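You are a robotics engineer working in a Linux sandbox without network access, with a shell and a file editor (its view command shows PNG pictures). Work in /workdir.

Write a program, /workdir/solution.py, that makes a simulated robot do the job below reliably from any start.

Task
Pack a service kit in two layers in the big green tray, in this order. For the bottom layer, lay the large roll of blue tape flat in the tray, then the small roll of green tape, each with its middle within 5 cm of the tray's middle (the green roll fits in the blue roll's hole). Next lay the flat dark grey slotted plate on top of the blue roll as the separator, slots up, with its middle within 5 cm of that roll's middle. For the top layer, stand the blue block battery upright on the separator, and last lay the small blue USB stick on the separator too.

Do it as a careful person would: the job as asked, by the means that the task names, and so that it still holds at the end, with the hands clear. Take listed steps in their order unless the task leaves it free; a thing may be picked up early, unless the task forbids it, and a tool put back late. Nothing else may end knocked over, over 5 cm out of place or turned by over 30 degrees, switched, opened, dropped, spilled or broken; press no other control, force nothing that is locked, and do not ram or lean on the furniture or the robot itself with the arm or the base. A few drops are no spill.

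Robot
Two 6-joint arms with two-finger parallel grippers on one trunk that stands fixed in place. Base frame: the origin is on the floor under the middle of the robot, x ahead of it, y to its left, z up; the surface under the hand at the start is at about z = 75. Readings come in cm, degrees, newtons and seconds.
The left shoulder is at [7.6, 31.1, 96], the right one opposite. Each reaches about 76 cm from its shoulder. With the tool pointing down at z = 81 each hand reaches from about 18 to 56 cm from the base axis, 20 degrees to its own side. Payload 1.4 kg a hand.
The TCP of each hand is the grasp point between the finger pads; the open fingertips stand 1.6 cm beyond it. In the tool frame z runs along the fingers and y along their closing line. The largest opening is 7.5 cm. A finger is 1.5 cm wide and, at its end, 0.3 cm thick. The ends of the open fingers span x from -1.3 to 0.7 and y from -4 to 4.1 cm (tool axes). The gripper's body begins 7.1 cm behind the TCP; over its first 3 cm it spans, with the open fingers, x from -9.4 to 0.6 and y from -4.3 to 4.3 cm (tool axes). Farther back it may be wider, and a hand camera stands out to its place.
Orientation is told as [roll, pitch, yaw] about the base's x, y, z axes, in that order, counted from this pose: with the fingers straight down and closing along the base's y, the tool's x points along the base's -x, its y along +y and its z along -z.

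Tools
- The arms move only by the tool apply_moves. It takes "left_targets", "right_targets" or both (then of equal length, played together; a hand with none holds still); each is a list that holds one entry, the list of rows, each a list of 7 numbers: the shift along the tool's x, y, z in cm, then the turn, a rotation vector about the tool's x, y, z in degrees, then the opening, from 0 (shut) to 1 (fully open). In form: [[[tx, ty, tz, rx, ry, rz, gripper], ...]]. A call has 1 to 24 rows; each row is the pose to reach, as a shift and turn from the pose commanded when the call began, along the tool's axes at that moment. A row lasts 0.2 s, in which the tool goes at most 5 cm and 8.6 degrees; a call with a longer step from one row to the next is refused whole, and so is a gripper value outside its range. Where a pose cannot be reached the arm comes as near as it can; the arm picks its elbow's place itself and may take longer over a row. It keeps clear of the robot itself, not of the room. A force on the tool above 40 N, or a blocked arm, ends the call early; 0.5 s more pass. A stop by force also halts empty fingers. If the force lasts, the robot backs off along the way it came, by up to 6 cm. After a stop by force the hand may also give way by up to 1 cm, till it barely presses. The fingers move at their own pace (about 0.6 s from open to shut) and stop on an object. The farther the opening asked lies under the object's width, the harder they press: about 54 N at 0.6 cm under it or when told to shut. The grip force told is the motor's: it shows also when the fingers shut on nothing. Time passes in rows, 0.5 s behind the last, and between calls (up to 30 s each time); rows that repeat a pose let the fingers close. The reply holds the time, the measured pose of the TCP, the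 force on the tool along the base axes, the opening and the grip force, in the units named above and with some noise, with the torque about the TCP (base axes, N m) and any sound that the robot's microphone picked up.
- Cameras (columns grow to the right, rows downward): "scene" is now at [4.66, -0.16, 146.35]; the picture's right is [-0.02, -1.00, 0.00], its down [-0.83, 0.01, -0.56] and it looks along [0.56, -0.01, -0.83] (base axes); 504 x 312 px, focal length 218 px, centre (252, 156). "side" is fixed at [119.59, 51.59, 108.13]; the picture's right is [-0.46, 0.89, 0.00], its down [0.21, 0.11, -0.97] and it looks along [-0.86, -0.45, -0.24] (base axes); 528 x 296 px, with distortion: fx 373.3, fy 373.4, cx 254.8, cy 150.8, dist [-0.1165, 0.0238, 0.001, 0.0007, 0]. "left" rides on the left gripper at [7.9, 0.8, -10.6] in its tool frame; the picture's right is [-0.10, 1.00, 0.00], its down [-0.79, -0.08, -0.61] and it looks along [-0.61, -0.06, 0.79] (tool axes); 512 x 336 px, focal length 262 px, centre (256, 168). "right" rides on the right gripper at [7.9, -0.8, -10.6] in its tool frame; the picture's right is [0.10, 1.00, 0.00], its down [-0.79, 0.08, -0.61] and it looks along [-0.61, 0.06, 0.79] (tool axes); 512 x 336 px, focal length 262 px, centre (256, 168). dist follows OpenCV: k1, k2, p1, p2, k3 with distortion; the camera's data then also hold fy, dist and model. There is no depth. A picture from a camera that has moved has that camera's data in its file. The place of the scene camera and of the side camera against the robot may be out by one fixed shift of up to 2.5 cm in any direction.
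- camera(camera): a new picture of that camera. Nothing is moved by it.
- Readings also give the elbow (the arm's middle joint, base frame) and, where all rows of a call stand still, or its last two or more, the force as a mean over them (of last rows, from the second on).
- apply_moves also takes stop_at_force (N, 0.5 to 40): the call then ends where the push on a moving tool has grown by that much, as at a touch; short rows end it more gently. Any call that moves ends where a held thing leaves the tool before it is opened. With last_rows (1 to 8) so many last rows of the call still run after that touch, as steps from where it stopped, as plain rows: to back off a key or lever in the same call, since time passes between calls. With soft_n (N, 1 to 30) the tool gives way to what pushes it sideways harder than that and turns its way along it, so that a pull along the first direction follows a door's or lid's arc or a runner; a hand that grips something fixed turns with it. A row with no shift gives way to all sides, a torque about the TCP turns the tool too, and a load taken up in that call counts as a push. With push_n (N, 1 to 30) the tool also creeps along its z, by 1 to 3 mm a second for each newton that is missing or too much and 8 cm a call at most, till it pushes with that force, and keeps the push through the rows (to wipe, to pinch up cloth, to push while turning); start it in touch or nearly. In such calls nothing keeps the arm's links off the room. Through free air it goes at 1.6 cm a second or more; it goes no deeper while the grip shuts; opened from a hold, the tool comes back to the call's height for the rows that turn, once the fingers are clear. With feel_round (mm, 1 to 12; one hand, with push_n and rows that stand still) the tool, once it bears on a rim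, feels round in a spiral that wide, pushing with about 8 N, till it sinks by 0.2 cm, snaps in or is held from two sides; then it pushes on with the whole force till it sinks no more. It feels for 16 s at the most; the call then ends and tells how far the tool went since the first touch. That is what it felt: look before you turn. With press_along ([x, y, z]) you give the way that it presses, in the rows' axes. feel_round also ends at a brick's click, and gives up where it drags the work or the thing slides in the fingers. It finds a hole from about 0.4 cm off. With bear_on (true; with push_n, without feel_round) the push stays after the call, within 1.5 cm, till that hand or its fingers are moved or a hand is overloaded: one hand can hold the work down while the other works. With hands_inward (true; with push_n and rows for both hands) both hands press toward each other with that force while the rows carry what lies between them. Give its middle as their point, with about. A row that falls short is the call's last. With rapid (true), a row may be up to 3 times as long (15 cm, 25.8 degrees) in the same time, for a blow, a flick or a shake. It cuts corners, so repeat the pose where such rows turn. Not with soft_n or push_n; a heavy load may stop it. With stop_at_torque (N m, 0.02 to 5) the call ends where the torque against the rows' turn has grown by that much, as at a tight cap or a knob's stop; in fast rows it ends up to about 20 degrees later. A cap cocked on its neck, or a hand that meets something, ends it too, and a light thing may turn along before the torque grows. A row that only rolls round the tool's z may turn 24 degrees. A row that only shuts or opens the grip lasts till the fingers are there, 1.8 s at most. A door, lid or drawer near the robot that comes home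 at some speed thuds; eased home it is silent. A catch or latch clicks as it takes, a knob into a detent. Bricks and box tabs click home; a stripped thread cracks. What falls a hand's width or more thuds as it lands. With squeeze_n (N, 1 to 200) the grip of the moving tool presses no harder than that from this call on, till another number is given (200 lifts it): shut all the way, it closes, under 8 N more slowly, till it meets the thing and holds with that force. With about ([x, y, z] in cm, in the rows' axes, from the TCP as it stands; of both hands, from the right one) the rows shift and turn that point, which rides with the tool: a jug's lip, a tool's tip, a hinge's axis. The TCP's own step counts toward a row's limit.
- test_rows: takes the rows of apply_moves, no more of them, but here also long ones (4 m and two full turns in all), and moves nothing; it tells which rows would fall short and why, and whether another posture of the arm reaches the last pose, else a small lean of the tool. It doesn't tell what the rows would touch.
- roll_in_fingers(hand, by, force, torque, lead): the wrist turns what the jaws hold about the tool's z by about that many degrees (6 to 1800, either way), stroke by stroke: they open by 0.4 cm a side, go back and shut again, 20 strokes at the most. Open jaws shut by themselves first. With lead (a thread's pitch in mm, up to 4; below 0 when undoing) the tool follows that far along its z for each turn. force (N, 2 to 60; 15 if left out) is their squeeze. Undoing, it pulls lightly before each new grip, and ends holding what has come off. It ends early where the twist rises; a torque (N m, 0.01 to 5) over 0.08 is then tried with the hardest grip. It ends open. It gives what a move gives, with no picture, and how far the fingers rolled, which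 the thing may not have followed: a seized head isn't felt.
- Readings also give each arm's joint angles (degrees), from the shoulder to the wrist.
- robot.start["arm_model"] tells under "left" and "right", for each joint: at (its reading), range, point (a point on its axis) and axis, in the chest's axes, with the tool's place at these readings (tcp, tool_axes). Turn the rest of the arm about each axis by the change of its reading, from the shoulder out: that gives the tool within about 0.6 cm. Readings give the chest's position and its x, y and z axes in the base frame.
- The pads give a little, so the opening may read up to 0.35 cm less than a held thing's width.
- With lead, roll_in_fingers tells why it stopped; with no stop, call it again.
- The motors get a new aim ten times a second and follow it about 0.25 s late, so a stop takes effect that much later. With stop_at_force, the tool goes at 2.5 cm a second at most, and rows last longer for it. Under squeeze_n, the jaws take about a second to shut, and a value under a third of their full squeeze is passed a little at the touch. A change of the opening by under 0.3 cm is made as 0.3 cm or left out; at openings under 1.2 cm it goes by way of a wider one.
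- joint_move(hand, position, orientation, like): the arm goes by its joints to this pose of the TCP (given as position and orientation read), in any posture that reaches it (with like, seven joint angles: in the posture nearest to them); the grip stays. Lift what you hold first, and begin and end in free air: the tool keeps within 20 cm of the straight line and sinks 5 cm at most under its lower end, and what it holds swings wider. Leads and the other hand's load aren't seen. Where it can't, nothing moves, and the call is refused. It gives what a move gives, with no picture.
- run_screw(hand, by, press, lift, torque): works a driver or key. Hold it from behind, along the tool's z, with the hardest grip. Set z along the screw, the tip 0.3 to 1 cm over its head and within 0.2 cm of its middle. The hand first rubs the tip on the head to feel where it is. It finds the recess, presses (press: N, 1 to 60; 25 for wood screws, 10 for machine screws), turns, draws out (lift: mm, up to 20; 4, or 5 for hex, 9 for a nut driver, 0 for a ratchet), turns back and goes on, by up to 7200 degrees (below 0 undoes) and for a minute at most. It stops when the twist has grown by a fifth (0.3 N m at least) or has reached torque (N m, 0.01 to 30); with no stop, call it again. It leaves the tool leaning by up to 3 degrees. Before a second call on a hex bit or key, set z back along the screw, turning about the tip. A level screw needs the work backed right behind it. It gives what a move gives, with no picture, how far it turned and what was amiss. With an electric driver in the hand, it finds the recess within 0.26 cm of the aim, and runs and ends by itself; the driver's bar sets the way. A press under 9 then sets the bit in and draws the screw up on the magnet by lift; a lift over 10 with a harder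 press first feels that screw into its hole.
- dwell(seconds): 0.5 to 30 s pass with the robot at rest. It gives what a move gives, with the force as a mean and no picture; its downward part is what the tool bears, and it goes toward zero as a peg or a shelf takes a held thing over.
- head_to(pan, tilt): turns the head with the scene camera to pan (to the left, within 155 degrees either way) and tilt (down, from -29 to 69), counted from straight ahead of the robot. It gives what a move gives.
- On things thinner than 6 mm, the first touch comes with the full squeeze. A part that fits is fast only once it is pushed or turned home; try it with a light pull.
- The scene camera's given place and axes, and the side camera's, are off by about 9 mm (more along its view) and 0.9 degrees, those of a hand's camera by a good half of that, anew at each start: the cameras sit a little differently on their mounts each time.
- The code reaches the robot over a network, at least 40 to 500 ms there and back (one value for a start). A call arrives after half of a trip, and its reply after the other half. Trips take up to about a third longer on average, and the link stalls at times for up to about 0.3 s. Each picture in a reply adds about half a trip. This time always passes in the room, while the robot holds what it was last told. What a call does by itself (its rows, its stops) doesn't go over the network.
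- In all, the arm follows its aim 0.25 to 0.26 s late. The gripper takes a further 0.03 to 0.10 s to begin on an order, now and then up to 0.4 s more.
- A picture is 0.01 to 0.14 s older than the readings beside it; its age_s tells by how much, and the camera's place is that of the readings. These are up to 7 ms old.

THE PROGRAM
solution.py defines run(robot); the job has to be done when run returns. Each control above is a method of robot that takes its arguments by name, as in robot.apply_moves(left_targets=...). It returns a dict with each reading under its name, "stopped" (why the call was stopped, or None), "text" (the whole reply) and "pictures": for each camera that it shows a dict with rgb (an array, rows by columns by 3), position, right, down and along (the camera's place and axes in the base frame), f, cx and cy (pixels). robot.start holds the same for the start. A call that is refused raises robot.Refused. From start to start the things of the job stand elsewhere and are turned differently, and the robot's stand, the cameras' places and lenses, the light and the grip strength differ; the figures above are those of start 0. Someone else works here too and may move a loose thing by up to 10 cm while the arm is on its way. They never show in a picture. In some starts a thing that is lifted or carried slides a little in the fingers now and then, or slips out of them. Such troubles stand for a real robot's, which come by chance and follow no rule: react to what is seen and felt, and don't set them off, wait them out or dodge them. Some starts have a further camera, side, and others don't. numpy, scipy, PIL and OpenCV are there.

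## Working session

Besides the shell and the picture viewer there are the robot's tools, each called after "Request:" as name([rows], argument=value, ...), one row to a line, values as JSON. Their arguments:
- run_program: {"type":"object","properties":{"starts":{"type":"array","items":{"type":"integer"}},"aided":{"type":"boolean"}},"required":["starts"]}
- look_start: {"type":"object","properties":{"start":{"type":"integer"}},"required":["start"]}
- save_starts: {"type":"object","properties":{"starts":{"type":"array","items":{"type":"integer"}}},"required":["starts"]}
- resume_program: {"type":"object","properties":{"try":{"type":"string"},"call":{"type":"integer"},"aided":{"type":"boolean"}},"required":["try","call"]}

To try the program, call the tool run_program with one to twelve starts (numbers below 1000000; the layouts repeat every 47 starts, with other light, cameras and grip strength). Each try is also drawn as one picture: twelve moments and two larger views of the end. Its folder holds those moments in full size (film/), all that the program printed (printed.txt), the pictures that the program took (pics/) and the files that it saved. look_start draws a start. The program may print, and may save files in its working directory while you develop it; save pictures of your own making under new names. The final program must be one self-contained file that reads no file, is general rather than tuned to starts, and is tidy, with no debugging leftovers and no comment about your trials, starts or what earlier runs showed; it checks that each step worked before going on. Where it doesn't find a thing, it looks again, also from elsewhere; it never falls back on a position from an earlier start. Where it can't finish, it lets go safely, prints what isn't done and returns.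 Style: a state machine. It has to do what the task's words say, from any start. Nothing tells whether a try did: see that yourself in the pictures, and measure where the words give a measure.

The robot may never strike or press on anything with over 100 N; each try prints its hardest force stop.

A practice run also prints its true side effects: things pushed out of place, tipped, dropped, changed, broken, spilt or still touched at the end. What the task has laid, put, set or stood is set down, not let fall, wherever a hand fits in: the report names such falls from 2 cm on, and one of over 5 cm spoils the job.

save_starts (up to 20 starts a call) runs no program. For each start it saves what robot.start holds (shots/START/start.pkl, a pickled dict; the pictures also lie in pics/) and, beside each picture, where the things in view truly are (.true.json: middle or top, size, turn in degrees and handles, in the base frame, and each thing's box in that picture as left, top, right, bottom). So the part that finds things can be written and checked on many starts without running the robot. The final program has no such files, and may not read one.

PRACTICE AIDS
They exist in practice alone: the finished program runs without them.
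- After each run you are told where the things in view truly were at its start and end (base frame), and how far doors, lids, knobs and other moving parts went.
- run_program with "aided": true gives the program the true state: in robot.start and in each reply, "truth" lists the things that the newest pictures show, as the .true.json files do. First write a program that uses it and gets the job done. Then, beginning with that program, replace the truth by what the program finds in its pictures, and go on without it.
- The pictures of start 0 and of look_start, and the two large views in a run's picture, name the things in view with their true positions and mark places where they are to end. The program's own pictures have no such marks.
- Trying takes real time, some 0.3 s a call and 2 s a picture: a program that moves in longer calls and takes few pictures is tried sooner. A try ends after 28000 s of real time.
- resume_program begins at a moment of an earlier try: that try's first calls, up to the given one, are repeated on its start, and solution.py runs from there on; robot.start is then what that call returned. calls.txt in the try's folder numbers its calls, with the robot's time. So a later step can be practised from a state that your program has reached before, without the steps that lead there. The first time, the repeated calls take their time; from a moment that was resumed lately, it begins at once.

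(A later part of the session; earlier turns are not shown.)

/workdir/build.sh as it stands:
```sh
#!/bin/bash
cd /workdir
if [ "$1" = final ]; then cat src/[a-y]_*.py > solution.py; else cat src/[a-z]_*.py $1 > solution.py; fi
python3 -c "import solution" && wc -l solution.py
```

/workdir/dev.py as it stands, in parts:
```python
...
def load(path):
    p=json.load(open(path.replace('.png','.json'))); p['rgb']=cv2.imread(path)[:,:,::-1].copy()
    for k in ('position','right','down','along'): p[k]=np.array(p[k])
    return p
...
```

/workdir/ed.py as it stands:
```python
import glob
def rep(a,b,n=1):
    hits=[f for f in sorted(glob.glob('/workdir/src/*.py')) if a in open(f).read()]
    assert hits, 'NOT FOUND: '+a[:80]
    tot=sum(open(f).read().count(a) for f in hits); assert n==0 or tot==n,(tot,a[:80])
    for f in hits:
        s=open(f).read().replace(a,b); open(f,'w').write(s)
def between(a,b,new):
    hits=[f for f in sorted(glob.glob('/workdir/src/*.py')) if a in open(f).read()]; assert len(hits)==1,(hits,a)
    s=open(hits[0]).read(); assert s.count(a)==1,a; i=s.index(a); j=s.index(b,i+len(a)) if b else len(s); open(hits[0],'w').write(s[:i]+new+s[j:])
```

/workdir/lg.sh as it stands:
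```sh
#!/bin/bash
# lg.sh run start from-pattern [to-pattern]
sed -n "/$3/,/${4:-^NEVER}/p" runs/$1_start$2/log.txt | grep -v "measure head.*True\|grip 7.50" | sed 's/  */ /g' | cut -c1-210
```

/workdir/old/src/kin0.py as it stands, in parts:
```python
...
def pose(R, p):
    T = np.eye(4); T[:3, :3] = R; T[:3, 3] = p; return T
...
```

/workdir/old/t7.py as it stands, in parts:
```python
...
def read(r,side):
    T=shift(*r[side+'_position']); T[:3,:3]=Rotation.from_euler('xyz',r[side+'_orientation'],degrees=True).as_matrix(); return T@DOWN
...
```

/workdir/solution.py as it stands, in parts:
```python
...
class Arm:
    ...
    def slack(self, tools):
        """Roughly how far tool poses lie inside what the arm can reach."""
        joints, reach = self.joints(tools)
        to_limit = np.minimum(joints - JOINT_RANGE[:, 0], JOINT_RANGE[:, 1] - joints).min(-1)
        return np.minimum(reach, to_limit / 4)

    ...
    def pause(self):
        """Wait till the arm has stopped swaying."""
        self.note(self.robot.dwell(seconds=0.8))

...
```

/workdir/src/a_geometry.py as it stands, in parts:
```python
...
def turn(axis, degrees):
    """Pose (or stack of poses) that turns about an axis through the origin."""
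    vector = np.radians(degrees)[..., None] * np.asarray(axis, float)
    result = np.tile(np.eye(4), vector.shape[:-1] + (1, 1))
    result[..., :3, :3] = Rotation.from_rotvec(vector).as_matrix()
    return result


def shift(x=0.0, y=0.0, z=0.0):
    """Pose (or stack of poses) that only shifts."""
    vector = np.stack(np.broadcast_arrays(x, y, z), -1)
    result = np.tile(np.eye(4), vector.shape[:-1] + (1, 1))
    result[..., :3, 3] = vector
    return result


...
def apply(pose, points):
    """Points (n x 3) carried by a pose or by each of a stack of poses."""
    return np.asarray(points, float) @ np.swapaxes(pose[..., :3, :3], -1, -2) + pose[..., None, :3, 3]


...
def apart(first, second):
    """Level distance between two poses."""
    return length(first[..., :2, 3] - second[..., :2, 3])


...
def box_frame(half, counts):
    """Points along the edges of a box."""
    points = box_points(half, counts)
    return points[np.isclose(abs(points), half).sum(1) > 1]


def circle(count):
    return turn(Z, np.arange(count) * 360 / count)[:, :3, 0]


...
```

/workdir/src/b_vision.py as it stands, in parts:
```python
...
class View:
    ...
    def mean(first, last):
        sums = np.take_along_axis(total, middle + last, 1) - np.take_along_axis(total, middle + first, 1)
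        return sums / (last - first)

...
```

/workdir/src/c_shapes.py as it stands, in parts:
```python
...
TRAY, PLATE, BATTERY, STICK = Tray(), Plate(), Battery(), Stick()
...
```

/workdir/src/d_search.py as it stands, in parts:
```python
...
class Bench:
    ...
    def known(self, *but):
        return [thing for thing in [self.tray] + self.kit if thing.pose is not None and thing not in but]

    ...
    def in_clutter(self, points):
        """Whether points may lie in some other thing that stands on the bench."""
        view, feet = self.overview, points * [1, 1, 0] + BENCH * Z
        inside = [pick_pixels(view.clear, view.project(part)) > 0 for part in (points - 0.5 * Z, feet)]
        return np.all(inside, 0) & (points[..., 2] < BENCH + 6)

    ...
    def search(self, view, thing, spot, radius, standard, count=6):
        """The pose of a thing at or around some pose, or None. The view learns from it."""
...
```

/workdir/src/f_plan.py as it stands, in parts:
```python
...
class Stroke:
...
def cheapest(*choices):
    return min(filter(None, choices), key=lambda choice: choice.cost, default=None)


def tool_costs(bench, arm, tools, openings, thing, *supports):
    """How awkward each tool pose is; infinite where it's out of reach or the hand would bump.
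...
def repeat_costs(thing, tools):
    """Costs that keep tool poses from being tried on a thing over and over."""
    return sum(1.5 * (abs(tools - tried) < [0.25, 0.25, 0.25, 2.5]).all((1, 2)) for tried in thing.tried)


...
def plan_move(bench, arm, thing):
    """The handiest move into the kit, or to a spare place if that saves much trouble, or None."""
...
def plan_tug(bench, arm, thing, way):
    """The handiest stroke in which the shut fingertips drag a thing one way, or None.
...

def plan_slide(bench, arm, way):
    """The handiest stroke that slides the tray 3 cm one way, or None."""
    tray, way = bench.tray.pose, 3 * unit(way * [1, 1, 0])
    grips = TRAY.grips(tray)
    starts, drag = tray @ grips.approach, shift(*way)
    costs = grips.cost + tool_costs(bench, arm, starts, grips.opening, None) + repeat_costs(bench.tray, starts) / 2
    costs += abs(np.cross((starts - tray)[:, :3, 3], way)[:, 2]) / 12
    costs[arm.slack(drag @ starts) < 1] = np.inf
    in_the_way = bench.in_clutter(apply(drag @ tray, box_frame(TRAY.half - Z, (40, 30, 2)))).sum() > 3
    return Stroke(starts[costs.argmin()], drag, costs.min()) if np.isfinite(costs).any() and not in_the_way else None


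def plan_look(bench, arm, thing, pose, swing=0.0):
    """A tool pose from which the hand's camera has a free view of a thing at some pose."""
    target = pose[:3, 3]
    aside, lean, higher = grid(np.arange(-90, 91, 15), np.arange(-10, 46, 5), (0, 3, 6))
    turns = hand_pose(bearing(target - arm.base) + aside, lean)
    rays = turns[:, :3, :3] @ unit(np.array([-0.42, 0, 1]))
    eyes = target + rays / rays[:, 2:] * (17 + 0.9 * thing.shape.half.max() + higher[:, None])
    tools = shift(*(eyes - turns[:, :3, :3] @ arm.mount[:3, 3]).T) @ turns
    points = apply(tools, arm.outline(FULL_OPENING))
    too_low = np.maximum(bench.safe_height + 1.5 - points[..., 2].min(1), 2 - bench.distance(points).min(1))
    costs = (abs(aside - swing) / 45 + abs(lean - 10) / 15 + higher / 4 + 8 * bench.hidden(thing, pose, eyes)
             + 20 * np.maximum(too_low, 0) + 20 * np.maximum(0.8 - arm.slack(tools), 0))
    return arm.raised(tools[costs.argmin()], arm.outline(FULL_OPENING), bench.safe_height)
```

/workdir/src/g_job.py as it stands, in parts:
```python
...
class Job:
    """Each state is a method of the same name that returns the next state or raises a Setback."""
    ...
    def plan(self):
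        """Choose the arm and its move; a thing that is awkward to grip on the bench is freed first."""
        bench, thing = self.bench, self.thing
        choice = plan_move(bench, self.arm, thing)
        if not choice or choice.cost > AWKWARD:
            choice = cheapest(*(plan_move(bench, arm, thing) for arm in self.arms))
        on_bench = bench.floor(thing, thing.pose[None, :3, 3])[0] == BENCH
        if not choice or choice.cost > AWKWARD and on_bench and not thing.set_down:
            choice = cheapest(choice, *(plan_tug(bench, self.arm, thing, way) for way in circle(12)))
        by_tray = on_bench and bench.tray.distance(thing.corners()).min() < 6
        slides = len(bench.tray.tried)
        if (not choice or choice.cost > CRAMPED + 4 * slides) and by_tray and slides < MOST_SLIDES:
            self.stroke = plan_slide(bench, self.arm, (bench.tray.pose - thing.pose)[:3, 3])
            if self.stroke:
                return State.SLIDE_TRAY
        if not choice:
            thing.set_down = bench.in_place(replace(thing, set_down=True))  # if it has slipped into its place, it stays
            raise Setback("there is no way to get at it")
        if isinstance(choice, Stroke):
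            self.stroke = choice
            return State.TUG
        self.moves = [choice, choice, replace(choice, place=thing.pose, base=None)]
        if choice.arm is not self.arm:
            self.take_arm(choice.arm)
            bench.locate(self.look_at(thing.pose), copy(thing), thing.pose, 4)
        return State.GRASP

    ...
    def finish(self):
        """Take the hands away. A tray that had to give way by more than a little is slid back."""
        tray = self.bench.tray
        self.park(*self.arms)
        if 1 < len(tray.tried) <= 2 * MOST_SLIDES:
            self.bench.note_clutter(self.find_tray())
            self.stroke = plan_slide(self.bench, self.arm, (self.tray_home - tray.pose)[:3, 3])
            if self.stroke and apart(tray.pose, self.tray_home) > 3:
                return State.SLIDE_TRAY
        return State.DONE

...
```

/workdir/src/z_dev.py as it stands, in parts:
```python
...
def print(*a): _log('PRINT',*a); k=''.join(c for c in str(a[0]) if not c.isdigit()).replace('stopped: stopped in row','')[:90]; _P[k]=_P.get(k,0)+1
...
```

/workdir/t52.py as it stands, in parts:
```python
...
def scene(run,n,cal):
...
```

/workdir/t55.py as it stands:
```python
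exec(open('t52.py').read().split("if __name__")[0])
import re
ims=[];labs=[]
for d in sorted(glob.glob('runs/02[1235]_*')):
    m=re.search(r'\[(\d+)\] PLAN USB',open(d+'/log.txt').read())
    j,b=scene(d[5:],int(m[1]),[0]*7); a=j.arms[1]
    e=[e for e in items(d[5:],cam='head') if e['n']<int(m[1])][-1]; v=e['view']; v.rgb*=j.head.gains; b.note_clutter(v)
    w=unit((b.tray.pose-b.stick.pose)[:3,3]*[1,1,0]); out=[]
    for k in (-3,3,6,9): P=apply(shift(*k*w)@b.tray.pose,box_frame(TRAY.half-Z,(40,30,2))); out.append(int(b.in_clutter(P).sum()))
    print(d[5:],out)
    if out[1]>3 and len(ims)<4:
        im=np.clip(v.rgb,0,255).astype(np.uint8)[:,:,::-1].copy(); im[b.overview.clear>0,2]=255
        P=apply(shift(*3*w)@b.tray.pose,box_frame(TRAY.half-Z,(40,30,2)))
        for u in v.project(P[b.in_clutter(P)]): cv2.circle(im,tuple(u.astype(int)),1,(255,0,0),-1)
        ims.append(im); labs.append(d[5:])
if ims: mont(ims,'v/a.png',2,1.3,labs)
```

```bash
cd /workdir && sed -i "s/    w=unit((b.tray.pose-b.stick.pose)/    b.stick.pose=shift(*e['truth']['USB stick']['centre']); w=unit((b.tray.pose-b.stick.pose)/" t55.py && python3 t55.py | awk '{printf "%s; ", $0}'
```

```text
021_start111 [0, 0, 0, 13]; 021_start112 [0, 0, 0, 18]; 021_start114 [3, 32, 36, 38]; 021_start116 [0, 31, 44, 46]; 021_start118 [0, 20, 28, 43]; 021_start119 [10, 41, 47, 49]; 021_start120 [0, 13, 28, 35]; 021_start121 [0, 0, 0, 0]; 021_start122 [0, 33, 37, 41]; 021_start123 [0, 29, 37, 41]; 021_start124 [6, 32, 35, 38]; 021_start125 [1, 7, 50, 85]; 022_start123 [0, 29, 37, 41]; 022_start126 [6, 33, 44, 49]; 022_start127 [0, 43, 48, 52]; 022_start128 [0, 31, 39, 43]; 022_start129 [0, 0, 1, 22]; 022_start141 [0, 14, 30, 44]; 022_start142 [0, 0, 2, 23]; 022_start143 [5, 33, 39, 44]; 022_start144 [0, 36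, 39, 42]; 022_start146 [2, 32, 36, 40]; 022_start147 [0, 43, 48, 53]; 022_start148 [1, 33, 36, 39]; 023_start149 [0, 0, 0, 0]; 023_start150 [6, 31, 36, 40]; 023_start151 [3, 28, 33, 37]; 023_start152 [0, 18, 38, 75]; 023_start153 [2, 1, 24, 32]; 023_start154 [0, 0, 14, 17]; 023_start155 [0, 0, 1, 5]; 023_start156 [7, 31, 40, 43]; 023_start157 [3, 34, 41, 45]; 023_start174 [0, 42, 48, 52]; 023_start176 [0, 0, 3, 31]; 023_start188 [1, 15, 27, 41]; 025_start146 [2, 32, 36, 40]; 025_start157 [3, 34, 41, 45]; 025_start193 [2, 33, 36, 40]; 025_start204 [3, 34, 41, 45]; 025_start205 [0, 0, 7, 25]; 025_start207 [0, 1, 7, 16]; 025_start237 [5, 33, 39, 44]; 025_start238 [0, 36, 39, 42]; 025_start239 [0, 3, 32, 36]; 025_start240 [1, 32, 37, 40]; 025_start241 [0, 43, 49, 53]; 025_start254 [0, 0, 8, 16]; 
```

View /workdir/v/a.png

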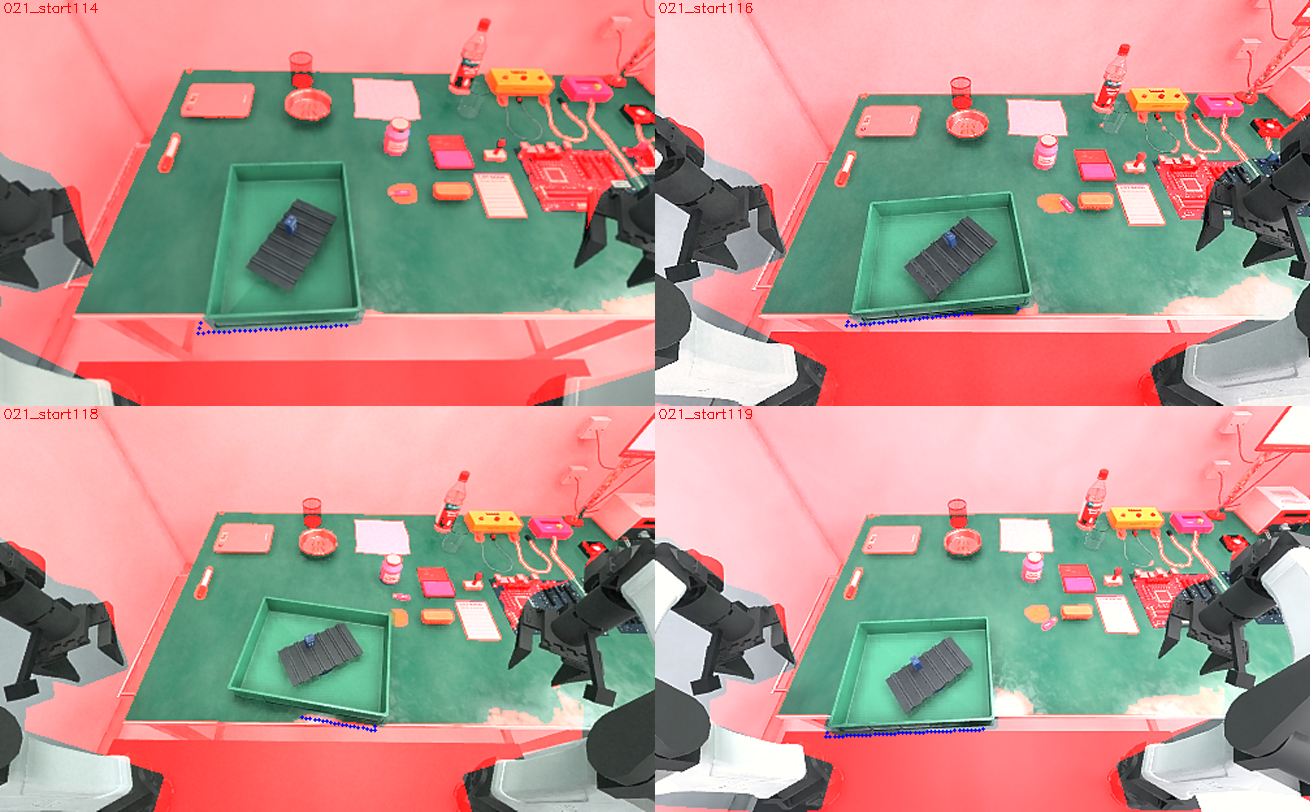

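```bash
cd /workdir && python3 - <<'E'
from ed import *
between('''def plan_slide(''','''def plan_look''','''def plan_slide(bench, arm, leftwards):
    """The handiest stroke that slides the tray 3 cm along the bench, or None."""
    tray, way = bench.tray.pose, Y * (3 if leftwards else -3)
    grips = TRAY.grips(tray)
    starts, drag = tray @ grips.approach, shift(*way)
    costs = grips.cost + tool_costs(bench, arm, starts, grips.opening, None) + repeat_costs(bench.tray, starts) / 2
    costs += abs(np.cross((starts - tray)[:, :3, 3], way)[:, 2]) / 12
    costs[arm.slack(drag @ starts) < 1] = np.inf
    walls = apply(drag @ tray, box_frame(TRAY.half - Z, (40, 30, 2)))
    if not np.isfinite(costs).any() or bench.in_clutter(walls[walls[:, 0] > walls[:, 0].min() + 5]).sum() > 3:
        return None
    return Stroke(starts[costs.argmin()], drag, costs.min())


''')
rep("plan_slide(bench, self.arm, (bench.tray.pose - thing.pose)[:3, 3])","plan_slide(bench, self.arm, leftwards=bench.tray.pose[1, 3] > thing.pose[1, 3])")
rep("plan_slide(self.bench, self.arm, (self.tray_home - tray.pose)[:3, 3])","plan_slide(self.bench, self.arm, leftwards=self.tray_home[1, 3] > tray.pose[1, 3])")
rep("if self.stroke and apart(tray.pose, self.tray_home) > 3:","if self.stroke and abs(self.tray_home[1, 3] - tray.pose[1, 3]) > 2:")
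E
sed -i "s/w=unit((b.tray.pose-b.stick.pose)\[:3,3\]\*\[1,1,0\])/w=Y/; s/out.append(int(b.in_clutter(P).sum()))/out.append(int(b.in_clutter(P[P[:,0]>P[:,0].min()+5]).sum()))/; s/print(d\[5:\],out)/k=plan_slide(b,a,True); print(d[14:],out,k and round(k.cost,1))/" t55.py; python3 t55.py | awk '{printf "%s; ", $0}'
cat > t53.py <<'E'
exec(open('t52.py').read().split("if __name__")[0])
j,b=scene('025_start157',236,[-0.02,0,-0.23,-3.94,0.03,-5.58,-0.27]); a=j.arms[1]; t=b.stick
t.pose=shift(70.4,-7.1,75.45)@turn(Z,-171); base=b.tray.pose
for d in (2.5,5,7.5,10):
    b.tray.pose=shift(y=d)@base
    k=cheapest(*(plan_tug(b,a,t,w) for w in circle(12))); m=plan_move(b,a,t); print('tray',d,k and k.cost,m and m.cost)
E
python3 t53.py
```

```text
111 [0, 0, 0, 0] 2.4; 112 [0, 0, 0, 0] 1.9; 114 [0, 0, 0, 0] 1.8; 116 [0, 0, 0, 0] 2.1; 118 [1, 0, 0, 0] 1.7; 119 [6, 0, 0, 0] 1.9; 120 [0, 0, 0, 0] 2.4; 121 [0, 0, 0, 0] 2.2; 122 [0, 0, 0, 0] 1.7; 123 [0, 0, 0, 0] 2.6; 124 [1, 0, 0, 0] 2.5; 125 [0, 0, 0, 0] 1.8; 123 [0, 0, 0, 0] 2.5; 126 [2, 0, 1, 1] 1.9; 127 [0, 0, 0, 0] 1.8; 128 [5, 1, 1, 1] 2.2; 129 [0, 0, 0, 0] 1.8; 141 [0, 0, 0, 0] 2.1; 142 [0, 0, 0, 0] 2.0; 143 [2, 0, 1, 1] 2.3; 144 [0, 1, 1, 1] 2.5; 146 [0, 0, 0, 0] 2.2; 147 [0, 0, 0, 0] 1.8; 148 [0, 0, 0, 0] 1.9; 149 [0, 0, 0, 0] 2.6; 150 [2, 2, 9, 9] 1.8; 151 [0, 0, 0, 0] 2.5; 152 [0, 0, 0, 0] 2.1; 153 [0, 0, 0, 0] 1.8; 154 [0, 0, 0, 0] 2.1; 155 [0, 0, 0, 0] 2.3; 156 [3, 0, 1, 1] 1.9; 157 [1, 0, 0, 0] 1.9; 174 [0, 0, 0, 0] 1.9; 176 [0, 0, 0, 0] 1.7; 188 [0, 0, 0, 0] 2.1; 146 [0, 0, 0, 0] 2.1; 157 [1, 0, 0, 0] 1.9; 193 [0, 0, 0, 0] 2.0; 204 [1, 0, 0, 0] 1.9; 205 [0, 0, 0, 0] 1.9; 207 [2, 0, 0, 0] 3.2; 237 [2, 1, 2, 2] 2.4; 238 [0, 1, 1, 1] 2.7; 239 [0, 0, 0, 0] 2.1; 240 [0, 0, 0, 0] 2.0; 241 [0, 0, 0, 0] 2.0; 254 [2, 0, 0, 0] 3.2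; tray 2.5 22.105421618201714 None
tray 5 20.038087479363025 None
tray 7.5 15.69026397139487 None
tray 10 16.02913290701132 None
```

```bash
cd /workdir && cat > t53.py <<'E'
exec(open('t52.py').read().split("if __name__")[0])
j,b=scene('025_start157',236,[-0.02,0,-0.23,-3.94,0.03,-5.58,-0.27]); a=j.arms[1]; t=b.stick
t.pose=shift(70.4,-7.1,75.45)@turn(Z,-171); base=b.tray.pose
for d in (2.5,5,7.5,10):
    for th in b.known(t): th.pose=shift(y=2.5)@th.pose
    k=cheapest(*(plan_tug(b,a,t,w) for w in circle(12))); m=plan_move(b,a,t); print('tray',d,k and k.cost,m and m.cost)
E
python3 t53.py
cat > exp5.py <<'E'

# ---- EXPERIMENT: resume with the knowledge of an earlier try
_init=Job.__init__
def _init2(s,robot):
    run,n='/workdir/runs/025_start157/',226
    rec=_pk.load(open(run+'rec.pkl','rb')); e=[e for e in _pk.load(open(run+'ds.pkl','rb')) if e['n']<=n][-1]
    robot.start=rec[0][2]; _REC[0]=rec[0]; _init(s,robot)
    for a in s.arms: a.pause(); a.aim=a.reading
    s.arms[1].opening=0; s.arms[1].calibration.errors=np.array([-0.02,0,-0.23,-3.94,0.03,-4.5,-0.27]); s.arms[1].calibration.doubt=e['doubt']
    b=s.bench
    for t in [b.tray]+b.kit: t.pose,t.packed,t.handled=e['known'][t.name]; t.set_down=t.packed
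    s.arm=s.arms[1]; s.thing=b.stick
Job.__init__=_init2
E
./build.sh exp5.py
```

```text
tray 2.5 22.105421618201714 None
tray 5 20.038087479363025 None
tray 7.5 15.463174913941888 None
tray 10 11.431123739513012 None
1773 solution.py
```

Request:
resume_program(try="025_start157", call=226, aided=true)

```text
start 157: the program ran to its end; ended at 1448 s after 618 calls; force stops 0; side effects: none; picture: runs/026_start157/film.png
truly, at the start (base frame, cm): masking tape middle [63.5, 31.4, 76.2], turned -71.0 degrees; pass crate top [43.5, 5.9, 75.4], turned -1.0 degrees; insulating tape middle [30.6, 37.5, 75.9], turned 9.0 degrees; memory tray middle [40.7, -36.7, 75.5], turned 136.0 degrees; block battery middle [51.3, -18.2, 77.4], turned -140.0 degrees; usb stick middle [66.2, -13.2, 75.4], turned -179.0 degrees; pass tray middle [43.5, 5.9, 78.5], turned -1.0 degrees; bench brush middle [60.0, -38.0, 76.7], turned -90.0 degrees
truly, at the end (base frame, cm): masking tape middle [43.8, 3.0, 76.6], turned -91.0 degrees; pass crate top [44.3, 5.0, 75.4], turned 5.0 degrees; insulating tape middle [43.9, 3.4, 76.3], turned -31.0 degrees; memory tray middle [44.8, 3.4, 78.4], turned -109.0 degrees; block battery middle [44.3, 6.6, 81.3], turned -109.0 degrees; usb stick middle [41.4, 2.2, 79.4], turned -41.0 degrees; bench brush middle [60.0, -38.0, 76.7], turned -90.0 degrees; lot book middle [60.5, -52.0, 75.3], turned -90.0 degrees
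1x USB stick, tug: the fingers do not get down to it | 4x USB stick, set_down: the slotted plate is not where it was | 2x USB stick, grasp: it is no longer where it was | 1x USB stick, carry: the right arm does not reach there | 1x USB stick, plan: there is no way to get at it
```

```bash
cd /workdir && ./lg.sh 026 157 SURVEY | grep -v "SURVEY\|INSPECT\|RECOVER" | cut -c1-190; grep "head green tray" runs/026_start157/log.txt | cut -c1-150
```

```text
[10] measure hand USB stick True 0.93/1.0/0.91/0 [70.17 -7.24 75.45] yaw -172 tilt 0 ERR [-0.23 -0.14 0.05] yaw -1 truetilt 0
[13] measure hand USB stick True 0.93/1.0/0.92/0 [70.06 -7.06 75.45] yaw -171 tilt 0 ERR [-0.34 0.04 0.05] yaw -0 truetilt 0
[13] PLAN USB stick
[13] tug cost 1.92 [43.71 -9.86 81.61] [0. 3. 0.] lean 15.00 [26.58 41.17 85.95 43.89 96.76 31.12]
[13] SLIDE_TRAY USB stick
[16] settle [-0.05 -0.02 0.21]
[17] grip 0.00 0.39
[34] grip 5.00 5.01
[41] measure hand battery True 0.87/1.0/0.95/0 [43.38 10.24 81.3 ] yaw -127 tilt 0 ERR [-0.32 0.14 0. ] yaw -11 truetilt 0
[46] measure hand USB stick True 1.00/1.0/0.91/0 [70.5 -6.7 75.45] yaw -172 tilt 0 ERR [0.1 0.4 0.05] yaw -1 truetilt 0
[46] PLAN USB stick
[46] tug cost 1.93 [43.87 -7.29 81.61] [0. 3. 0.] lean 15.00 [29.44 44.54 79.72 47.39 97.78 33.61]
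[46] SLIDE_TRAY USB stick
[49] settle [-0.02 0.02 0.23]
[50] grip 0.00 0.39
[66] grip 5.00 5.01
[73] measure hand battery True 1.00/1.0/0.93/0 [43.25 12.7 81.3 ] yaw -116 tilt 0 ERR [-0.45 0.4 0. ] yaw -0 truetilt 0
[78] measure hand USB stick True 1.00/1.0/0.91/0 [70.78 -6.65 75.45] yaw -172 tilt 0 ERR [0.38 0.45 0.05] yaw -1 truetilt 0
[78] PLAN USB stick
[78] tug cost 1.92 [43.91 -4.64 81.61] [0. 3. 0.] lean 15.00 [32.13 48.05 72.97 51.25 98.27 35.81]
[78] SLIDE_TRAY USB stick
[81] settle [-0.04 0.03 0.08]
[82] grip 0.00 0.39
[98] grip 5.00 5.01
[104] measure hand battery True 0.97/1.0/0.85/2 [43.8 13.69 81.3 ] yaw -116 tilt 0 ERR [ 0. -0.81 0. ] yaw -0 truetilt 0
[110] measure hand USB stick True 0.93/1.0/0.93/0 [70.22 -6.91 75.45] yaw -172 tilt 0 ERR [-0.18 0.19 0.05] yaw -1 truetilt 0
[110] PLAN USB stick
[110] tug cost 18.61 [70.13 -5.94 76.35] [-0. -5.5 0. ] lean 55.00 [ 16.69 80.92 44.49 9.46 63.55 -106.22]
[110] TUG USB stick
[114] confirm USB stick True 1.00/1.0/0.90/0 [69.7 -6.98 75.45] yaw -172 tilt 0 ERR [-0.7 0.12 0.05] yaw -1 truetilt 0
[116] settle [-0.07 -0.13 0.1 ]
[125] touch [ 0.47 -0.93 0.6 0.13 0.16 -0.04]
[134] measure hand USB stick True 1.00/1.0/0.91/1 [ 71.44 -11.63 75.45] yaw -173 tilt 0 ERR [ 0.94 -0.13 0.05] yaw -3 truetilt 0
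[134] PLAN USB stick
[134] tug cost 16.76 [ 71.16 -10.33 76.45] [-0. -5.5 0. ] lean 50.00 [ 16.85 80.18 42.81 13.02 78.64 -94.87]
[134] TUG USB stick
[139] confirm USB stick True 1.00/1.0/0.94/0 [ 69.8 -11.65 75.45] yaw -172 tilt 0 ERR [-0.7 -0.15 0.05] yaw -2 truetilt 0
[144] settle [0.17 0.08 0.24]
[153] touch [ 0.4 -1.04 0.04 0.15 0.02 1.09]
[153] PRINT USB stick, tug: the fingers do not get down to it
[161] measure hand USB stick True 1.00/1.0/0.93/0 [ 70.84 -11.58 75.45] yaw -172 tilt 0 ERR [ 0.44 -0.08 0.05] yaw -2 truetilt 0
[161] PLAN USB stick
[161] tug cost 16.16 [ 70.49 -10.3 76.35] [-0. -5.5 0. ] lean 55.00 [ 16.42 77.39 48.12 5.82 77.12 -64.12]
[161] TUG USB stick
[165] confirm USB stick True 0.95/1.0/0.93/0 [ 69.72 -11.36 75.45] yaw -170 tilt 0 ERR [-0.68 0.14 0.05] yaw -0 truetilt 0
[169] settle [-0.1 0.02 0.28]
[185] touch [ 0.78 -1.31 0.76 0.17 0.15 -0.27]
[194] measure hand USB stick True 0.93/1.0/0.92/0 [ 71.03 -15.42 75.45] yaw -157 tilt 0 ERR [ 0.23 -0.22 0.05] yaw -1 truetilt 0
[194] PLAN USB stick
[194] tug cost 12.05 [ 72.62 -16.77 76.35] [-4.76 2.75 0. ] lean 55.00 [ 12.34 78.7 49.67 2.82 82.49 -89.9 ]
[194] TUG USB stick
[198] confirm USB stick True 0.97/0.9/0.78/0 [ 70.11 -15.02 75.45] yaw -155 tilt 0 ERR [-0.69 0.18 0.05] yaw 1 truetilt 0
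[200] settle [-0.11 -0.05 0.12]
[209] touch [-0.1 -1.29 -0.12 0.23 0.08 0.01]
[218] measure hand USB stick True 1.00/1.0/0.92/0 [ 68.6 -12.86 75.45] yaw -158 tilt 0 ERR [0.7 0.14 0.05] yaw -3 truetilt 0
[218] PLAN USB stick
[218] tug cost 8.18 [ 70.28 -14.23 76.45] [-4.76 2.75 0. ] lean 50.00 [ 14.86 74.11 54.6 7.8 82.76 -90.43]
[218] TUG USB stick
[223] confirm USB stick True 1.00/1.0/0.87/0 [ 67.35 -13.07 75.45] yaw -154 tilt 0 ERR [-0.55 -0.07 0.05] yaw 1 truetilt 0
[228] settle [0.3 0.13 0.71]
[237] touch [ 0.17 -1.12 -0.04 0.24 0.09 0.96]
[246] measure hand USB stick True 1.00/1.0/0.90/0 [ 65.99 -10.34 75.45] yaw -158 tilt 0 ERR [0.49 0.26 0.05] yaw -1 truetilt 0
[246] PLAN USB stick
[246] tug cost 7.75 [ 67.64 -11.63 76.45] [-4.76 2.75 0. ] lean 50.00 [10.82 74.99 48.49 13.45 83.14 60.01]
[246] TUG USB stick
[250] confirm USB stick True 0.93/1.0/0.90/1 [ 64.6 -10.06 75.45] yaw -161 tilt 0 ERR [-0.9 0.54 0.05] yaw -4 truetilt 0
[255] settle [ 0.33 -0.09 0.82]
[264] touch [ 0.16 -0.71 0.01 0.31 0.08 0.79]
[272] measure hand USB stick True 1.00/1.0/0.91/0 [63.1 -7.45 75.45] yaw -147 tilt 0 ERR [0.3 0.65 0.05] yaw -1 truetilt 0
[272] PLAN USB stick
[272] tug cost 8.07 [66.07 -7.86 76.45] [-5.5 0. 0. ] lean 50.00 [ 17.43 72.95 51.33 16.85 69.41 -73.49]
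[272] TUG USB stick
[276] confirm USB stick True 0.98/1.0/0.93/0 [61.67 -7.76 75.45] yaw -142 tilt 0 ERR [-1.13 0.34 0.05] yaw 4 truetilt 0
[279] settle [-0.09 -0.07 0.17]
[287] touch [ 0.15 -0.53 0.2 0.13 0.06 0.62]
[296] measure hand USB stick True 1.00/1.0/0.90/0 [60.26 -5.27 75.45] yaw -141 tilt 0 ERR [0.06 1.43 0.05] yaw -6 truetilt 0
[299] measure hand USB stick True 1.00/1.0/0.94/0 [60.15 -5.65 75.45] yaw -140 tilt 0 ERR [-0.05 1.05 0.05] yaw -5 truetilt 0
[299] PLAN USB stick
[299] plan right cost 6.21 lean 42.50 w 1.76 open 4.36 skew 0.00 q [ 19.86 65.06 58.85 22.99 76.33 -10.86] [ 49.55 45.84 85.72 18.81 112.39 31.23] place [-2.99 0.49 0.95]
[299] GRASP USB stick
[303] confirm USB stick True 1.00/1.0/0.85/1 [59.43 -5.89 75.45] yaw -136 tilt 0 ERR [-0.77 0.81 0.05] yaw -1 truetilt 0
[304] settle [-0.22 -0.1 0.06]
[305] settle [0.1 0. 0.24]
[311] touch [-0.26 1.11 0.36 -0.15 -0.05 -0.07]
[312] grip 0.00 1.68
[312] CARRY USB stick
[315] SET_DOWN USB stick
[317] heldfit 1.00/0.2/0.71/0 d [-0.26 0.58 0.18 0.14 0.04 0.01] [42.75 9.22 82.4 ] yaw -165 tilt 1 ERR [-0.55 1.52 0.2 ] yaw -1 truetilt 4
[317] measure hand slotted plate False none [44.23 11.29 78.4 ]
[317] PRINT USB stick, set_down: the slotted plate is not where it was
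[318] CARRY USB stick
[321] SET_DOWN USB stick
[323] heldfit 1.00/0.2/0.71/0 d [-0.14 0.15 0.14 0.03 0.01 -0. ] [42.64 9.2 82.41] yaw -165 tilt 1 ERR [-0.46 1.6 0.21] yaw -1 truetilt 5
[323] measure hand slotted plate False none [44.23 11.29 78.4 ]
[323] PRINT USB stick, set_down: the slotted plate is not where it was
[324] CARRY USB stick
[327] SET_DOWN USB stick
[329] heldfit 1.00/0.2/0.75/0 d [-0.04 -0.07 0.08 -0. -0. -0. ] [60.5 -5.35 78.72] yaw -140 tilt 1 ERR [-0.6 0.85 0.12] yaw -0 truetilt 2
[330] settle [-0.03 -0. -0.04]
[332] heldfit 1.00/0.2/0.74/0 d [-0.02 -0.09 0.09 -0.01 -0.01 -0. ] [60.18 -5.67 76.68] yaw -140 tilt 0 ERR [-0.62 0.83 0.08] yaw 0 truetilt 1
[337] settle [0.13 0.06 0.42]
[346] touch [ 0.34 -0.51 -0.05 0.26 0.07 0.09]
[355] grip 3.28 3.28
[356] VERIFY USB stick
[361] measure hand USB stick True 0.98/1.0/0.94/0 [60.68 -5.06 75.45] yaw -145 tilt 0 ERR [-0.02 1.54 0.05] yaw -5 truetilt 0
[366] measure hand USB stick True 1.00/1.0/0.85/0 [61.54 -5.11 75.45] yaw -142 tilt 0 ERR [0.84 1.49 0.05] yaw -2 truetilt 0
[366] PLAN USB stick
[366] plan right cost 10.92 lean 45.00 w 1.76 open 4.36 skew 0.00 q [20.12 69.65 51.43 23.46 77.9 -8.68] [ 50. 45.67 87.85 15.06 114.52 30.62] place [-2.99 0.49 0.95]
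[366] GRASP USB stick
[370] confirm USB stick False 1.00/1.0/0.87/0 [60.5 -5.16 75.45] yaw 40 tilt 0 ERR [-0.2 1.44 0.05] yaw 180 truetilt 0
[370] PRINT USB stick, grasp: it is no longer where it was
[377] measure hand USB stick True 1.00/1.0/0.88/0 [60.86 -5.55 75.45] yaw -139 tilt 0 ERR [0.16 1.05 0.05] yaw 1 truetilt 0
[377] PLAN USB stick
[377] plan right cost 10.94 lean 42.50 w 1.76 open 4.23 skew 12.00 q [21.63 68.1 53.2 24.76 86.13 -0.63] [ 49.44 46.8 84.07 20.27 113.13 31.09] place [-2.99 0.49 0.95]
[377] GRASP USB stick
[381] confirm USB stick True 1.00/1.0/0.83/0 [59.48 -5.68 75.45] yaw -141 tilt 0 ERR [-1.22 0.92 0.05] yaw -1 truetilt 0
[384] settle [-0.02 -0.04 -0.02]
[387] settle [ 0.02 -0.01 0.03]
[393] touch [-0.38 0.57 -0.04 -0.09 -0.02 -0.04]
[394] grip 0.00 1.68
[394] CARRY USB stick
[397] SET_DOWN USB stick
[399] heldfit 1.00/0.2/0.68/0 d [ 0.51 -1.88 -0.13 -0.43 -0.12 0.04] [42.18 9. 82.44] yaw -165 tilt 3 ERR [-1.72 1.4 0.14] yaw -1 truetilt 4
[399] measure hand slotted plate False none [44.23 11.29 78.4 ]
[399] PRINT USB stick, set_down: the slotted plate is not where it was
[400] CARRY USB stick
[403] SET_DOWN USB stick
[405] heldfit 1.00/0.2/0.67/0 d [ 0.28 -1.18 0.02 -0.22 -0.06 0.08] [42.36 9.26 82.55] yaw -165 tilt 2 ERR [-1.74 1.06 0.15] yaw -1 truetilt 4
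[405] measure hand slotted plate False none [44.23 11.29 78.4 ]
[405] PRINT USB stick, set_down: the slotted plate is not where it was
[406] CARRY USB stick
[406] PRINT USB stick, carry: the right arm does not reach there
[427] touch [ 2.3 -3.22 -0.17 0.43 0.37 0.18]
[436] grip 3.28 3.28
[445] measure hand USB stick False none [42.83 9.64 79.54]
[448] measure hand USB stick False none [ 74.8 -47.12 75.88]
[451] measure hand USB stick True 0.93/1.0/0.95/0 [38.83 8.62 77.97] yaw -19 tilt 70 ERR [-5.37 0.62 -1.43] yaw 145 truetilt 0
[451] PLAN USB stick
[451] PRINT USB stick, plan: there is no way to get at it
[456] measure hand USB stick True 1.00/0.9/0.88/0 [43.25 9.54 79.35] yaw -164 tilt 0 ERR [-0.95 1.54 -0.05] yaw 0 truetilt 0
[459] measure hand USB stick True 1.00/0.9/0.91/1 [44.09 9.55 79.35] yaw -164 tilt 0 ERR [-0.11 1.55 -0.05] yaw 0 truetilt 0
[459] PLAN USB stick
[463] measure hand USB stick True 1.00/1.0/0.89/0 [44.16 7.24 79.35] yaw -166 tilt 0 ERR [-0.04 -0.76 -0.05] yaw -2 truetilt 0
[463] plan left cost 4.35 lean 15.00 w 5.80 open 7.50 skew 0.00 q [ 28.72 38.08 92.23 36.7 80.16 -44.51] [ 31.42 32.65 101.14 38.49 104.72 68.12] place [-2.77 2.85 0.95]
[463] GRASP USB stick
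[467] confirm USB stick False 1.00/0.6/0.67/0 [44.15 7.73 79.35] yaw -165 tilt 0 ERR [-0.05 -0.27 -0.05] yaw -1 truetilt 0
[467] PRINT USB stick, grasp: it is no longer where it was
[473] measure hand USB stick True 1.00/1.0/0.90/0 [44.13 7.18 79.35] yaw -165 tilt 0 ERR [-0.07 -0.82 -0.05] yaw -1 truetilt 0
[473] PLAN USB stick
[473] plan left cost 3.87 lean 0.00 w 5.80 open 7.50 skew 0.00 q [ 35.16 51.46 69.05 57.35 90.5 -40.94] [25.4 37.98 93.27 46.62 90.5 62.5 ] place [-2.77 2.85 0.95]
[473] GRASP USB stick
[477] confirm USB stick True 1.00/1.0/0.94/0 [44.07 7.54 79.35] yaw -166 tilt 0 ERR [-0.13 -0.46 -0.05] yaw -2 truetilt 0
[478] settle [0.08 0.01 0.12]
[479] settle [ 0.1 0.06 -0.13]
[484] touch [-0.15 -0.18 0.01 0.04 -0.03 -0.21]
[485] grip 0.00 5.68
[485] CARRY USB stick
[489] SET_DOWN USB stick
[491] heldfit 1.00/0.9/0.82/0 d [-0.1 -0.12 0.87 -0.22 -0.2 -0.03] [40.34 9.94 82.66] yaw -52 tilt 1 ERR [-0.36 -0.46 -0.04] yaw -1 truetilt 2
[491] measure hand slotted plate True 0.95/0.7/0.57/6 [44.35 11.39 78.4 ] yaw 64 tilt 0 ERR [ 0.15 -0.11 -0. ] yaw 179 truetilt 0
[492] settle [-0.06 -0.03 0.07]
[494] heldfit 1.00/0.9/0.86/0 d [ 0.13 -0.15 -0.2 -0.06 -0.03 0.1 ] [40.56 10.17 80.55] yaw -49 tilt 1 ERR [-0.24 -0.33 0.65] yaw -2 truetilt 2
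[494] measure hand slotted plate True 0.96/0.6/0.52/0 [44.29 11.35 78.4 ] yaw 64 tilt 0 ERR [ 0.09 -0.15 0. ] yaw 179 truetilt 0
[495] settle [-0.04 0.04 -0.08]
[503] touch [-0.72 0.15 0.67 0.03 -0.06 0.51]
[510] grip 7.28 7.28
[511] VERIFY USB stick
[516] measure hand slotted plate True 0.92/0.7/0.71/1 [44.38 11.25 78.4 ] yaw 64 tilt 0 ERR [ 0.18 -0.25 0. ] yaw 179 truetilt 0
[516] measure hand battery True 1.00/0.8/0.77/0 [44.19 14.42 81.3 ] yaw -114 tilt 0 ERR [ 0.29 -0.28 0. ] yaw 0 truetilt 0
[516] measure hand USB stick True 1.00/1.0/0.96/0 [40.85 10.3 79.35] yaw -50 tilt 0 ERR [ 0.25 -0.3 -0.05] yaw -3 truetilt 0
[518] FINISH USB stick
[519] SLIDE_TRAY USB stick
[522] settle [0.06 0.01 0.01]
[523] grip 0.00 0.39
[536] grip 5.00 4.96
[543] measure hand battery True 1.00/1.0/0.84/1 [43.98 12.25 81.3 ] yaw -115 tilt 0 ERR [-0.02 -0.15 0. ] yaw -2 truetilt 0
[548] measure hand USB stick True 1.00/1.0/0.93/0 [40.8 7.98 79.35] yaw -47 tilt 0 ERR [ 0. -0.12 -0.05] yaw -2 truetilt 0
[550] FINISH USB stick
[551] SLIDE_TRAY USB stick
[554] settle [0.18 0.05 0.2 ]
[555] grip 0.00 0.39
[569] grip 5.00 5.01
[576] measure hand battery True 1.00/1.0/0.82/1 [44. 9.17 81.3 ] yaw -114 tilt 0 ERR [ 0. -0.33 0. ] yaw -3 truetilt 0
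[581] measure hand USB stick True 1.00/1.0/0.91/0 [41.08 4.91 79.35] yaw -46 tilt 0 ERR [ 0.08 -0.29 -0.05] yaw -2 truetilt 0
[583] FINISH USB stick
[584] SLIDE_TRAY USB stick
[587] settle [-0.09 0.03 -0.02]
[588] grip 0.00 0.39
[603] grip 5.00 5.04
[610] measure hand battery True 0.95/1.0/0.77/0 [44.36 6.31 81.3 ] yaw -110 tilt 0 ERR [ 0.06 -0.29 0. ] yaw -1 truetilt 0
[615] measure hand USB stick True 1.00/1.0/0.94/1 [41.2 1.72 79.35] yaw -43 tilt 0 ERR [-0.2 -0.48 -0.05] yaw -2 truetilt 0
[617] FINISH USB stick
[618] cal [ 0.02 0.1 0.19 3.09 0.39 0.22 -0.72]
[618] cal [-0.07 -0.04 -0.25 -8.21 -0.32 -4.55 -2.19]
[618] final green tray [45.48 4.75 78.5 ] yaw 5 tilt 0 ERR [ 1.18 -0.25 -0. ] yaw 0 truetilt 0
[618] final blue roll [44.27 3.23 76.65] yaw -25 tilt 0 ERR [0.47 0.23 0.05] yaw 66 truetilt 0
[618] final green roll [44.27 3.61 76.35] yaw -40 tilt 0 ERR [0.37 0.21 0.05] yaw -9 truetilt 0
[618] final slotted plate [45.09 3.01 78.4 ] yaw 69 tilt 0 ERR [ 0.29 -0.39 0. ] yaw 178 truetilt 0
[618] final battery [44.36 6.31 81.3 ] yaw -110 tilt 0 ERR [ 0.06 -0.29 0. ] yaw -1 truetilt 0
[618] final USB stick [41.2 1.72 79.35] yaw -43 tilt 0 ERR [-0.2 -0.48 -0.05] yaw -2 truetilt 0
[618] cpu 149.01
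[6]   measure head green tray True 1.00/1.0/0.43/1 [44.37  5.14 78.5 ] yaw -1 tilt 0 ERR [ 0.87 -0.76  0.  ] yaw 0 truetilt 0
[37]   measure head green tray True 1.00/1.0/0.45/0 [44.57  7.66 78.5 ] yaw -1 tilt 0 ERR [ 0.97 -0.74  0.  ] yaw 0 truetilt 0
[43]   measure head green tray True 1.00/1.0/0.45/0 [44.48  7.71 78.5 ] yaw -1 tilt 0 ERR [ 0.88 -0.69  0.  ] yaw 0 truetilt 0
[69]   measure head green tray True 0.99/1.0/0.47/0 [44.48 10.32 78.5 ] yaw -0 tilt 0 ERR [ 0.78 -0.58  0.  ] yaw -0 truetilt 0
[75]   measure head green tray True 0.99/1.0/0.46/0 [44.42 10.36 78.5 ] yaw -0 tilt 0 ERR [ 0.72 -0.54 -0.  ] yaw -0 truetilt 0
[101]   measure head green tray True 1.00/1.0/0.50/0 [44.6  12.67 78.5 ] yaw 0 tilt 0 ERR [ 0.9  -0.53  0.  ] yaw 0 truetilt 0
[106]   measure head green tray True 1.00/1.0/0.49/0 [44.68 12.69 78.5 ] yaw 0 tilt 0 ERR [ 0.98 -0.51  0.  ] yaw 0 truetilt 0
[130]   measure head green tray True 1.00/1.0/0.49/0 [44.75 12.72 78.5 ] yaw 0 tilt 0 ERR [ 1.05 -0.48  0.  ] yaw 0 truetilt 0
[157]   measure head green tray True 1.00/1.0/0.48/0 [44.71 12.75 78.5 ] yaw 0 tilt 0 ERR [ 1.01 -0.45  0.  ] yaw 0 truetilt 0
[190]   measure head green tray True 1.00/1.0/0.49/0 [44.95 12.85 78.5 ] yaw 0 tilt 0 ERR [ 1.25 -0.35  0.  ] yaw 0 truetilt 0
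[214]   measure head green tray True 1.00/1.0/0.49/0 [44.91 12.87 78.5 ] yaw 0 tilt 0 ERR [ 1.21 -0.33  0.  ] yaw 0 truetilt 0
[242]   measure head green tray True 1.00/1.0/0.48/0 [44.87 12.88 78.5 ] yaw 0 tilt 0 ERR [ 1.17 -0.32  0.  ] yaw 0 truetilt 0
[268]   measure head green tray True 1.00/1.0/0.49/0 [44.92 12.89 78.5 ] yaw 0 tilt 0 ERR [ 1.22 -0.31  0.  ] yaw 0 truetilt 0
[292]   measure head green tray True 1.00/1.0/0.47/0 [44.89 12.9  78.5 ] yaw 0 tilt 0 ERR [ 1.19 -0.3   0.  ] yaw 0 truetilt 0
[363]   measure head green tray True 1.00/1.0/0.49/0 [44.86 12.91 78.5 ] yaw 0 tilt 0 ERR [ 1.16 -0.29  0.  ] yaw 0 truetilt 0
[373]   measure head green tray True 1.00/1.0/0.48/0 [44.84 12.92 78.5 ] yaw 0 tilt 0 ERR [ 1.14 -0.28  0.  ] yaw 0 truetilt 0
[441]   measure head green tray True 1.00/1.0/0.49/0 [44.82 12.93 78.5 ] yaw 0 tilt 0 ERR [ 1.12 -0.27  0.  ] yaw 0 truetilt 0
[453]   measure head green tray True 1.00/1.0/0.48/0 [44.84 12.93 78.5 ] yaw 0 tilt 0 ERR [ 1.14 -0.27  0.  ] yaw 0 truetilt 0
[470]   measure head green tray True 1.00/1.0/0.48/0 [44.82 12.93 78.5 ] yaw 0 tilt 0 ERR [ 1.12 -0.27  0.  ] yaw 0 truetilt 0
[518]   measure head green tray True 1.00/1.0/0.48/0 [44.79 12.93 78.5 ] yaw 0 tilt 0 ERR [ 1.09 -0.27  0.  ] yaw 0 truetilt 0
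[519]   measure head green tray True 1.00/1.0/0.48/0 [44.91 12.97 78.5 ] yaw 0 tilt 0 ERR [ 1.21 -0.23 -0.  ] yaw 0 truetilt 0
[539]   measure head green tray True 1.00/1.0/0.48/0 [45.05 10.62 78.5 ] yaw 2 tilt 0 ERR [ 1.15 -0.18 -0.  ] yaw -0 truetilt 0
[545]   measure head green tray True 1.00/1.0/0.47/0 [45.03 10.62 78.5 ] yaw 2 tilt 0 ERR [ 1.13 -0.18 -0.  ] yaw -0 truetilt 0
[550]   measure head green tray True 1.00/1.0/0.48/0 [45.01 10.62 78.5 ] yaw 2 tilt 0 ERR [ 1.11 -0.18 -0.  ] yaw -0 truetilt 0
[551]   measure head green tray True 1.00/1.0/0.47/0 [45.   10.62 78.5 ] yaw 2 tilt 0 ERR [ 1.1  -0.18 -0.  ] yaw -0 truetilt 0
[572]   measure head green tray True 0.98/1.0/0.47/0 [45.13  7.76 78.5 ] yaw 3 tilt 0 ERR [ 1.13 -0.14 -0.  ] yaw 0 truetilt 0
[578]   measure head green tray True 0.98/1.0/0.48/0 [45.08  7.75 78.5 ] yaw 3 tilt 0 ERR [ 1.08 -0.15 -0.  ] yaw 0 truetilt 0
[583]   measure head green tray True 0.98/1.0/0.49/0 [45.14  7.75 78.5 ] yaw 3 tilt 0 ERR [ 1.14 -0.15 -0.  ] yaw 0 truetilt 0
[584]   measure head green tray True 0.98/1.0/0.47/0 [45.12  7.75 78.5 ] yaw 3 tilt 0 ERR [ 1.12 -0.15 -0.  ] yaw 0 truetilt 0
[606]   measure head green tray True 1.00/1.0/0.44/0 [45.4   4.76 78.5 ] yaw 5 tilt 0 ERR [ 1.1  -0.24 -0.  ] yaw 0 truetilt 0
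[612]   measure head green tray True 1.00/1.0/0.45/0 [45.38  4.76 78.5 ] yaw 5 tilt 0 ERR [ 1.08 -0.24 -0.  ] yaw 0 truetilt 0
[617]   measure head green tray True 1.00/1.0/0.45/0 [45.46  4.75 78.5 ] yaw 5 tilt 0 ERR [ 1.16 -0.25 -0.  ] yaw 0 truetilt 0
[618]   measure head green tray True 1.00/1.0/0.47/0 [45.48  4.75 78.5 ] yaw 5 tilt 0 ERR [ 1.18 -0.25 -0.  ] yaw 0 truetilt 0
```

```bash
cd /workdir && python3 - <<'E'
import glob,re,numpy as np,collections
G=collections.defaultdict(list)
for d in sorted(glob.glob('runs/019_*')+glob.glob('runs/02[0-5]_*')):
    L=open(d+'/log.txt').read().split('\n'); n=0; st=None; last=None
    for l in L:
        if 'measure hand USB stick True' in l or 'confirm USB stick True' in l:
            n+=1; prev=last; last=np.array(re.search(r'ERR \[(.*?)\]',l)[1].split(),float) if 'ERR' in l else None
        m=re.match(r'\[\d+\] ([A-Z_]+) (.*)',l)
        if m and m[1]!='PRINT': st=m.groups()
        if st==('CARRY','USB stick'): break
        if ' touch ' in l and st==('GRASP','USB stick'):
            z=float(re.search(r'touch \[(.*?)\]',l)[1].split()[-1]); G[min(n//2,3)].append((z,*last[:2],*(last-prev)[:2]))
for k in sorted(G): a=np.array(G[k]); print(k,len(a),a.mean(0).round(2),a.std(0).round(2),np.sort(a[:,0]).round(1))
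E
```

```text
1 51 [-0.15  0.01 -0.11  0.07 -0.01] [0.06 0.19 0.22 0.27 0.24] [-0.3 -0.2 -0.2 -0.2 -0.2 -0.2 -0.2 -0.2 -0.2 -0.2 -0.2 -0.2 -0.2 -0.2
 -0.2 -0.2 -0.2 -0.2 -0.2 -0.2 -0.2 -0.2 -0.2 -0.2 -0.2 -0.2 -0.2 -0.2
 -0.1 -0.1 -0.1 -0.1 -0.1 -0.1 -0.1 -0.1 -0.1 -0.1 -0.1 -0.1 -0.1 -0.1
 -0.1 -0.1 -0.1 -0.1 -0.1 -0.1 -0.1  0.   0. ]
2 14 [-0.1   0.11  0.22  0.19  0.4 ] [0.13 0.28 0.39 0.21 0.42] [-0.3 -0.2 -0.2 -0.2 -0.2 -0.2 -0.2 -0.1 -0.1 -0.1 -0.   0.   0.   0.2]
3 9 [-0.16  0.32 -0.21 -0.14  0.04] [0.08 0.26 0.27 0.44 0.33] [-0.3 -0.3 -0.2 -0.2 -0.2 -0.1 -0.1 -0.1 -0. ]
```

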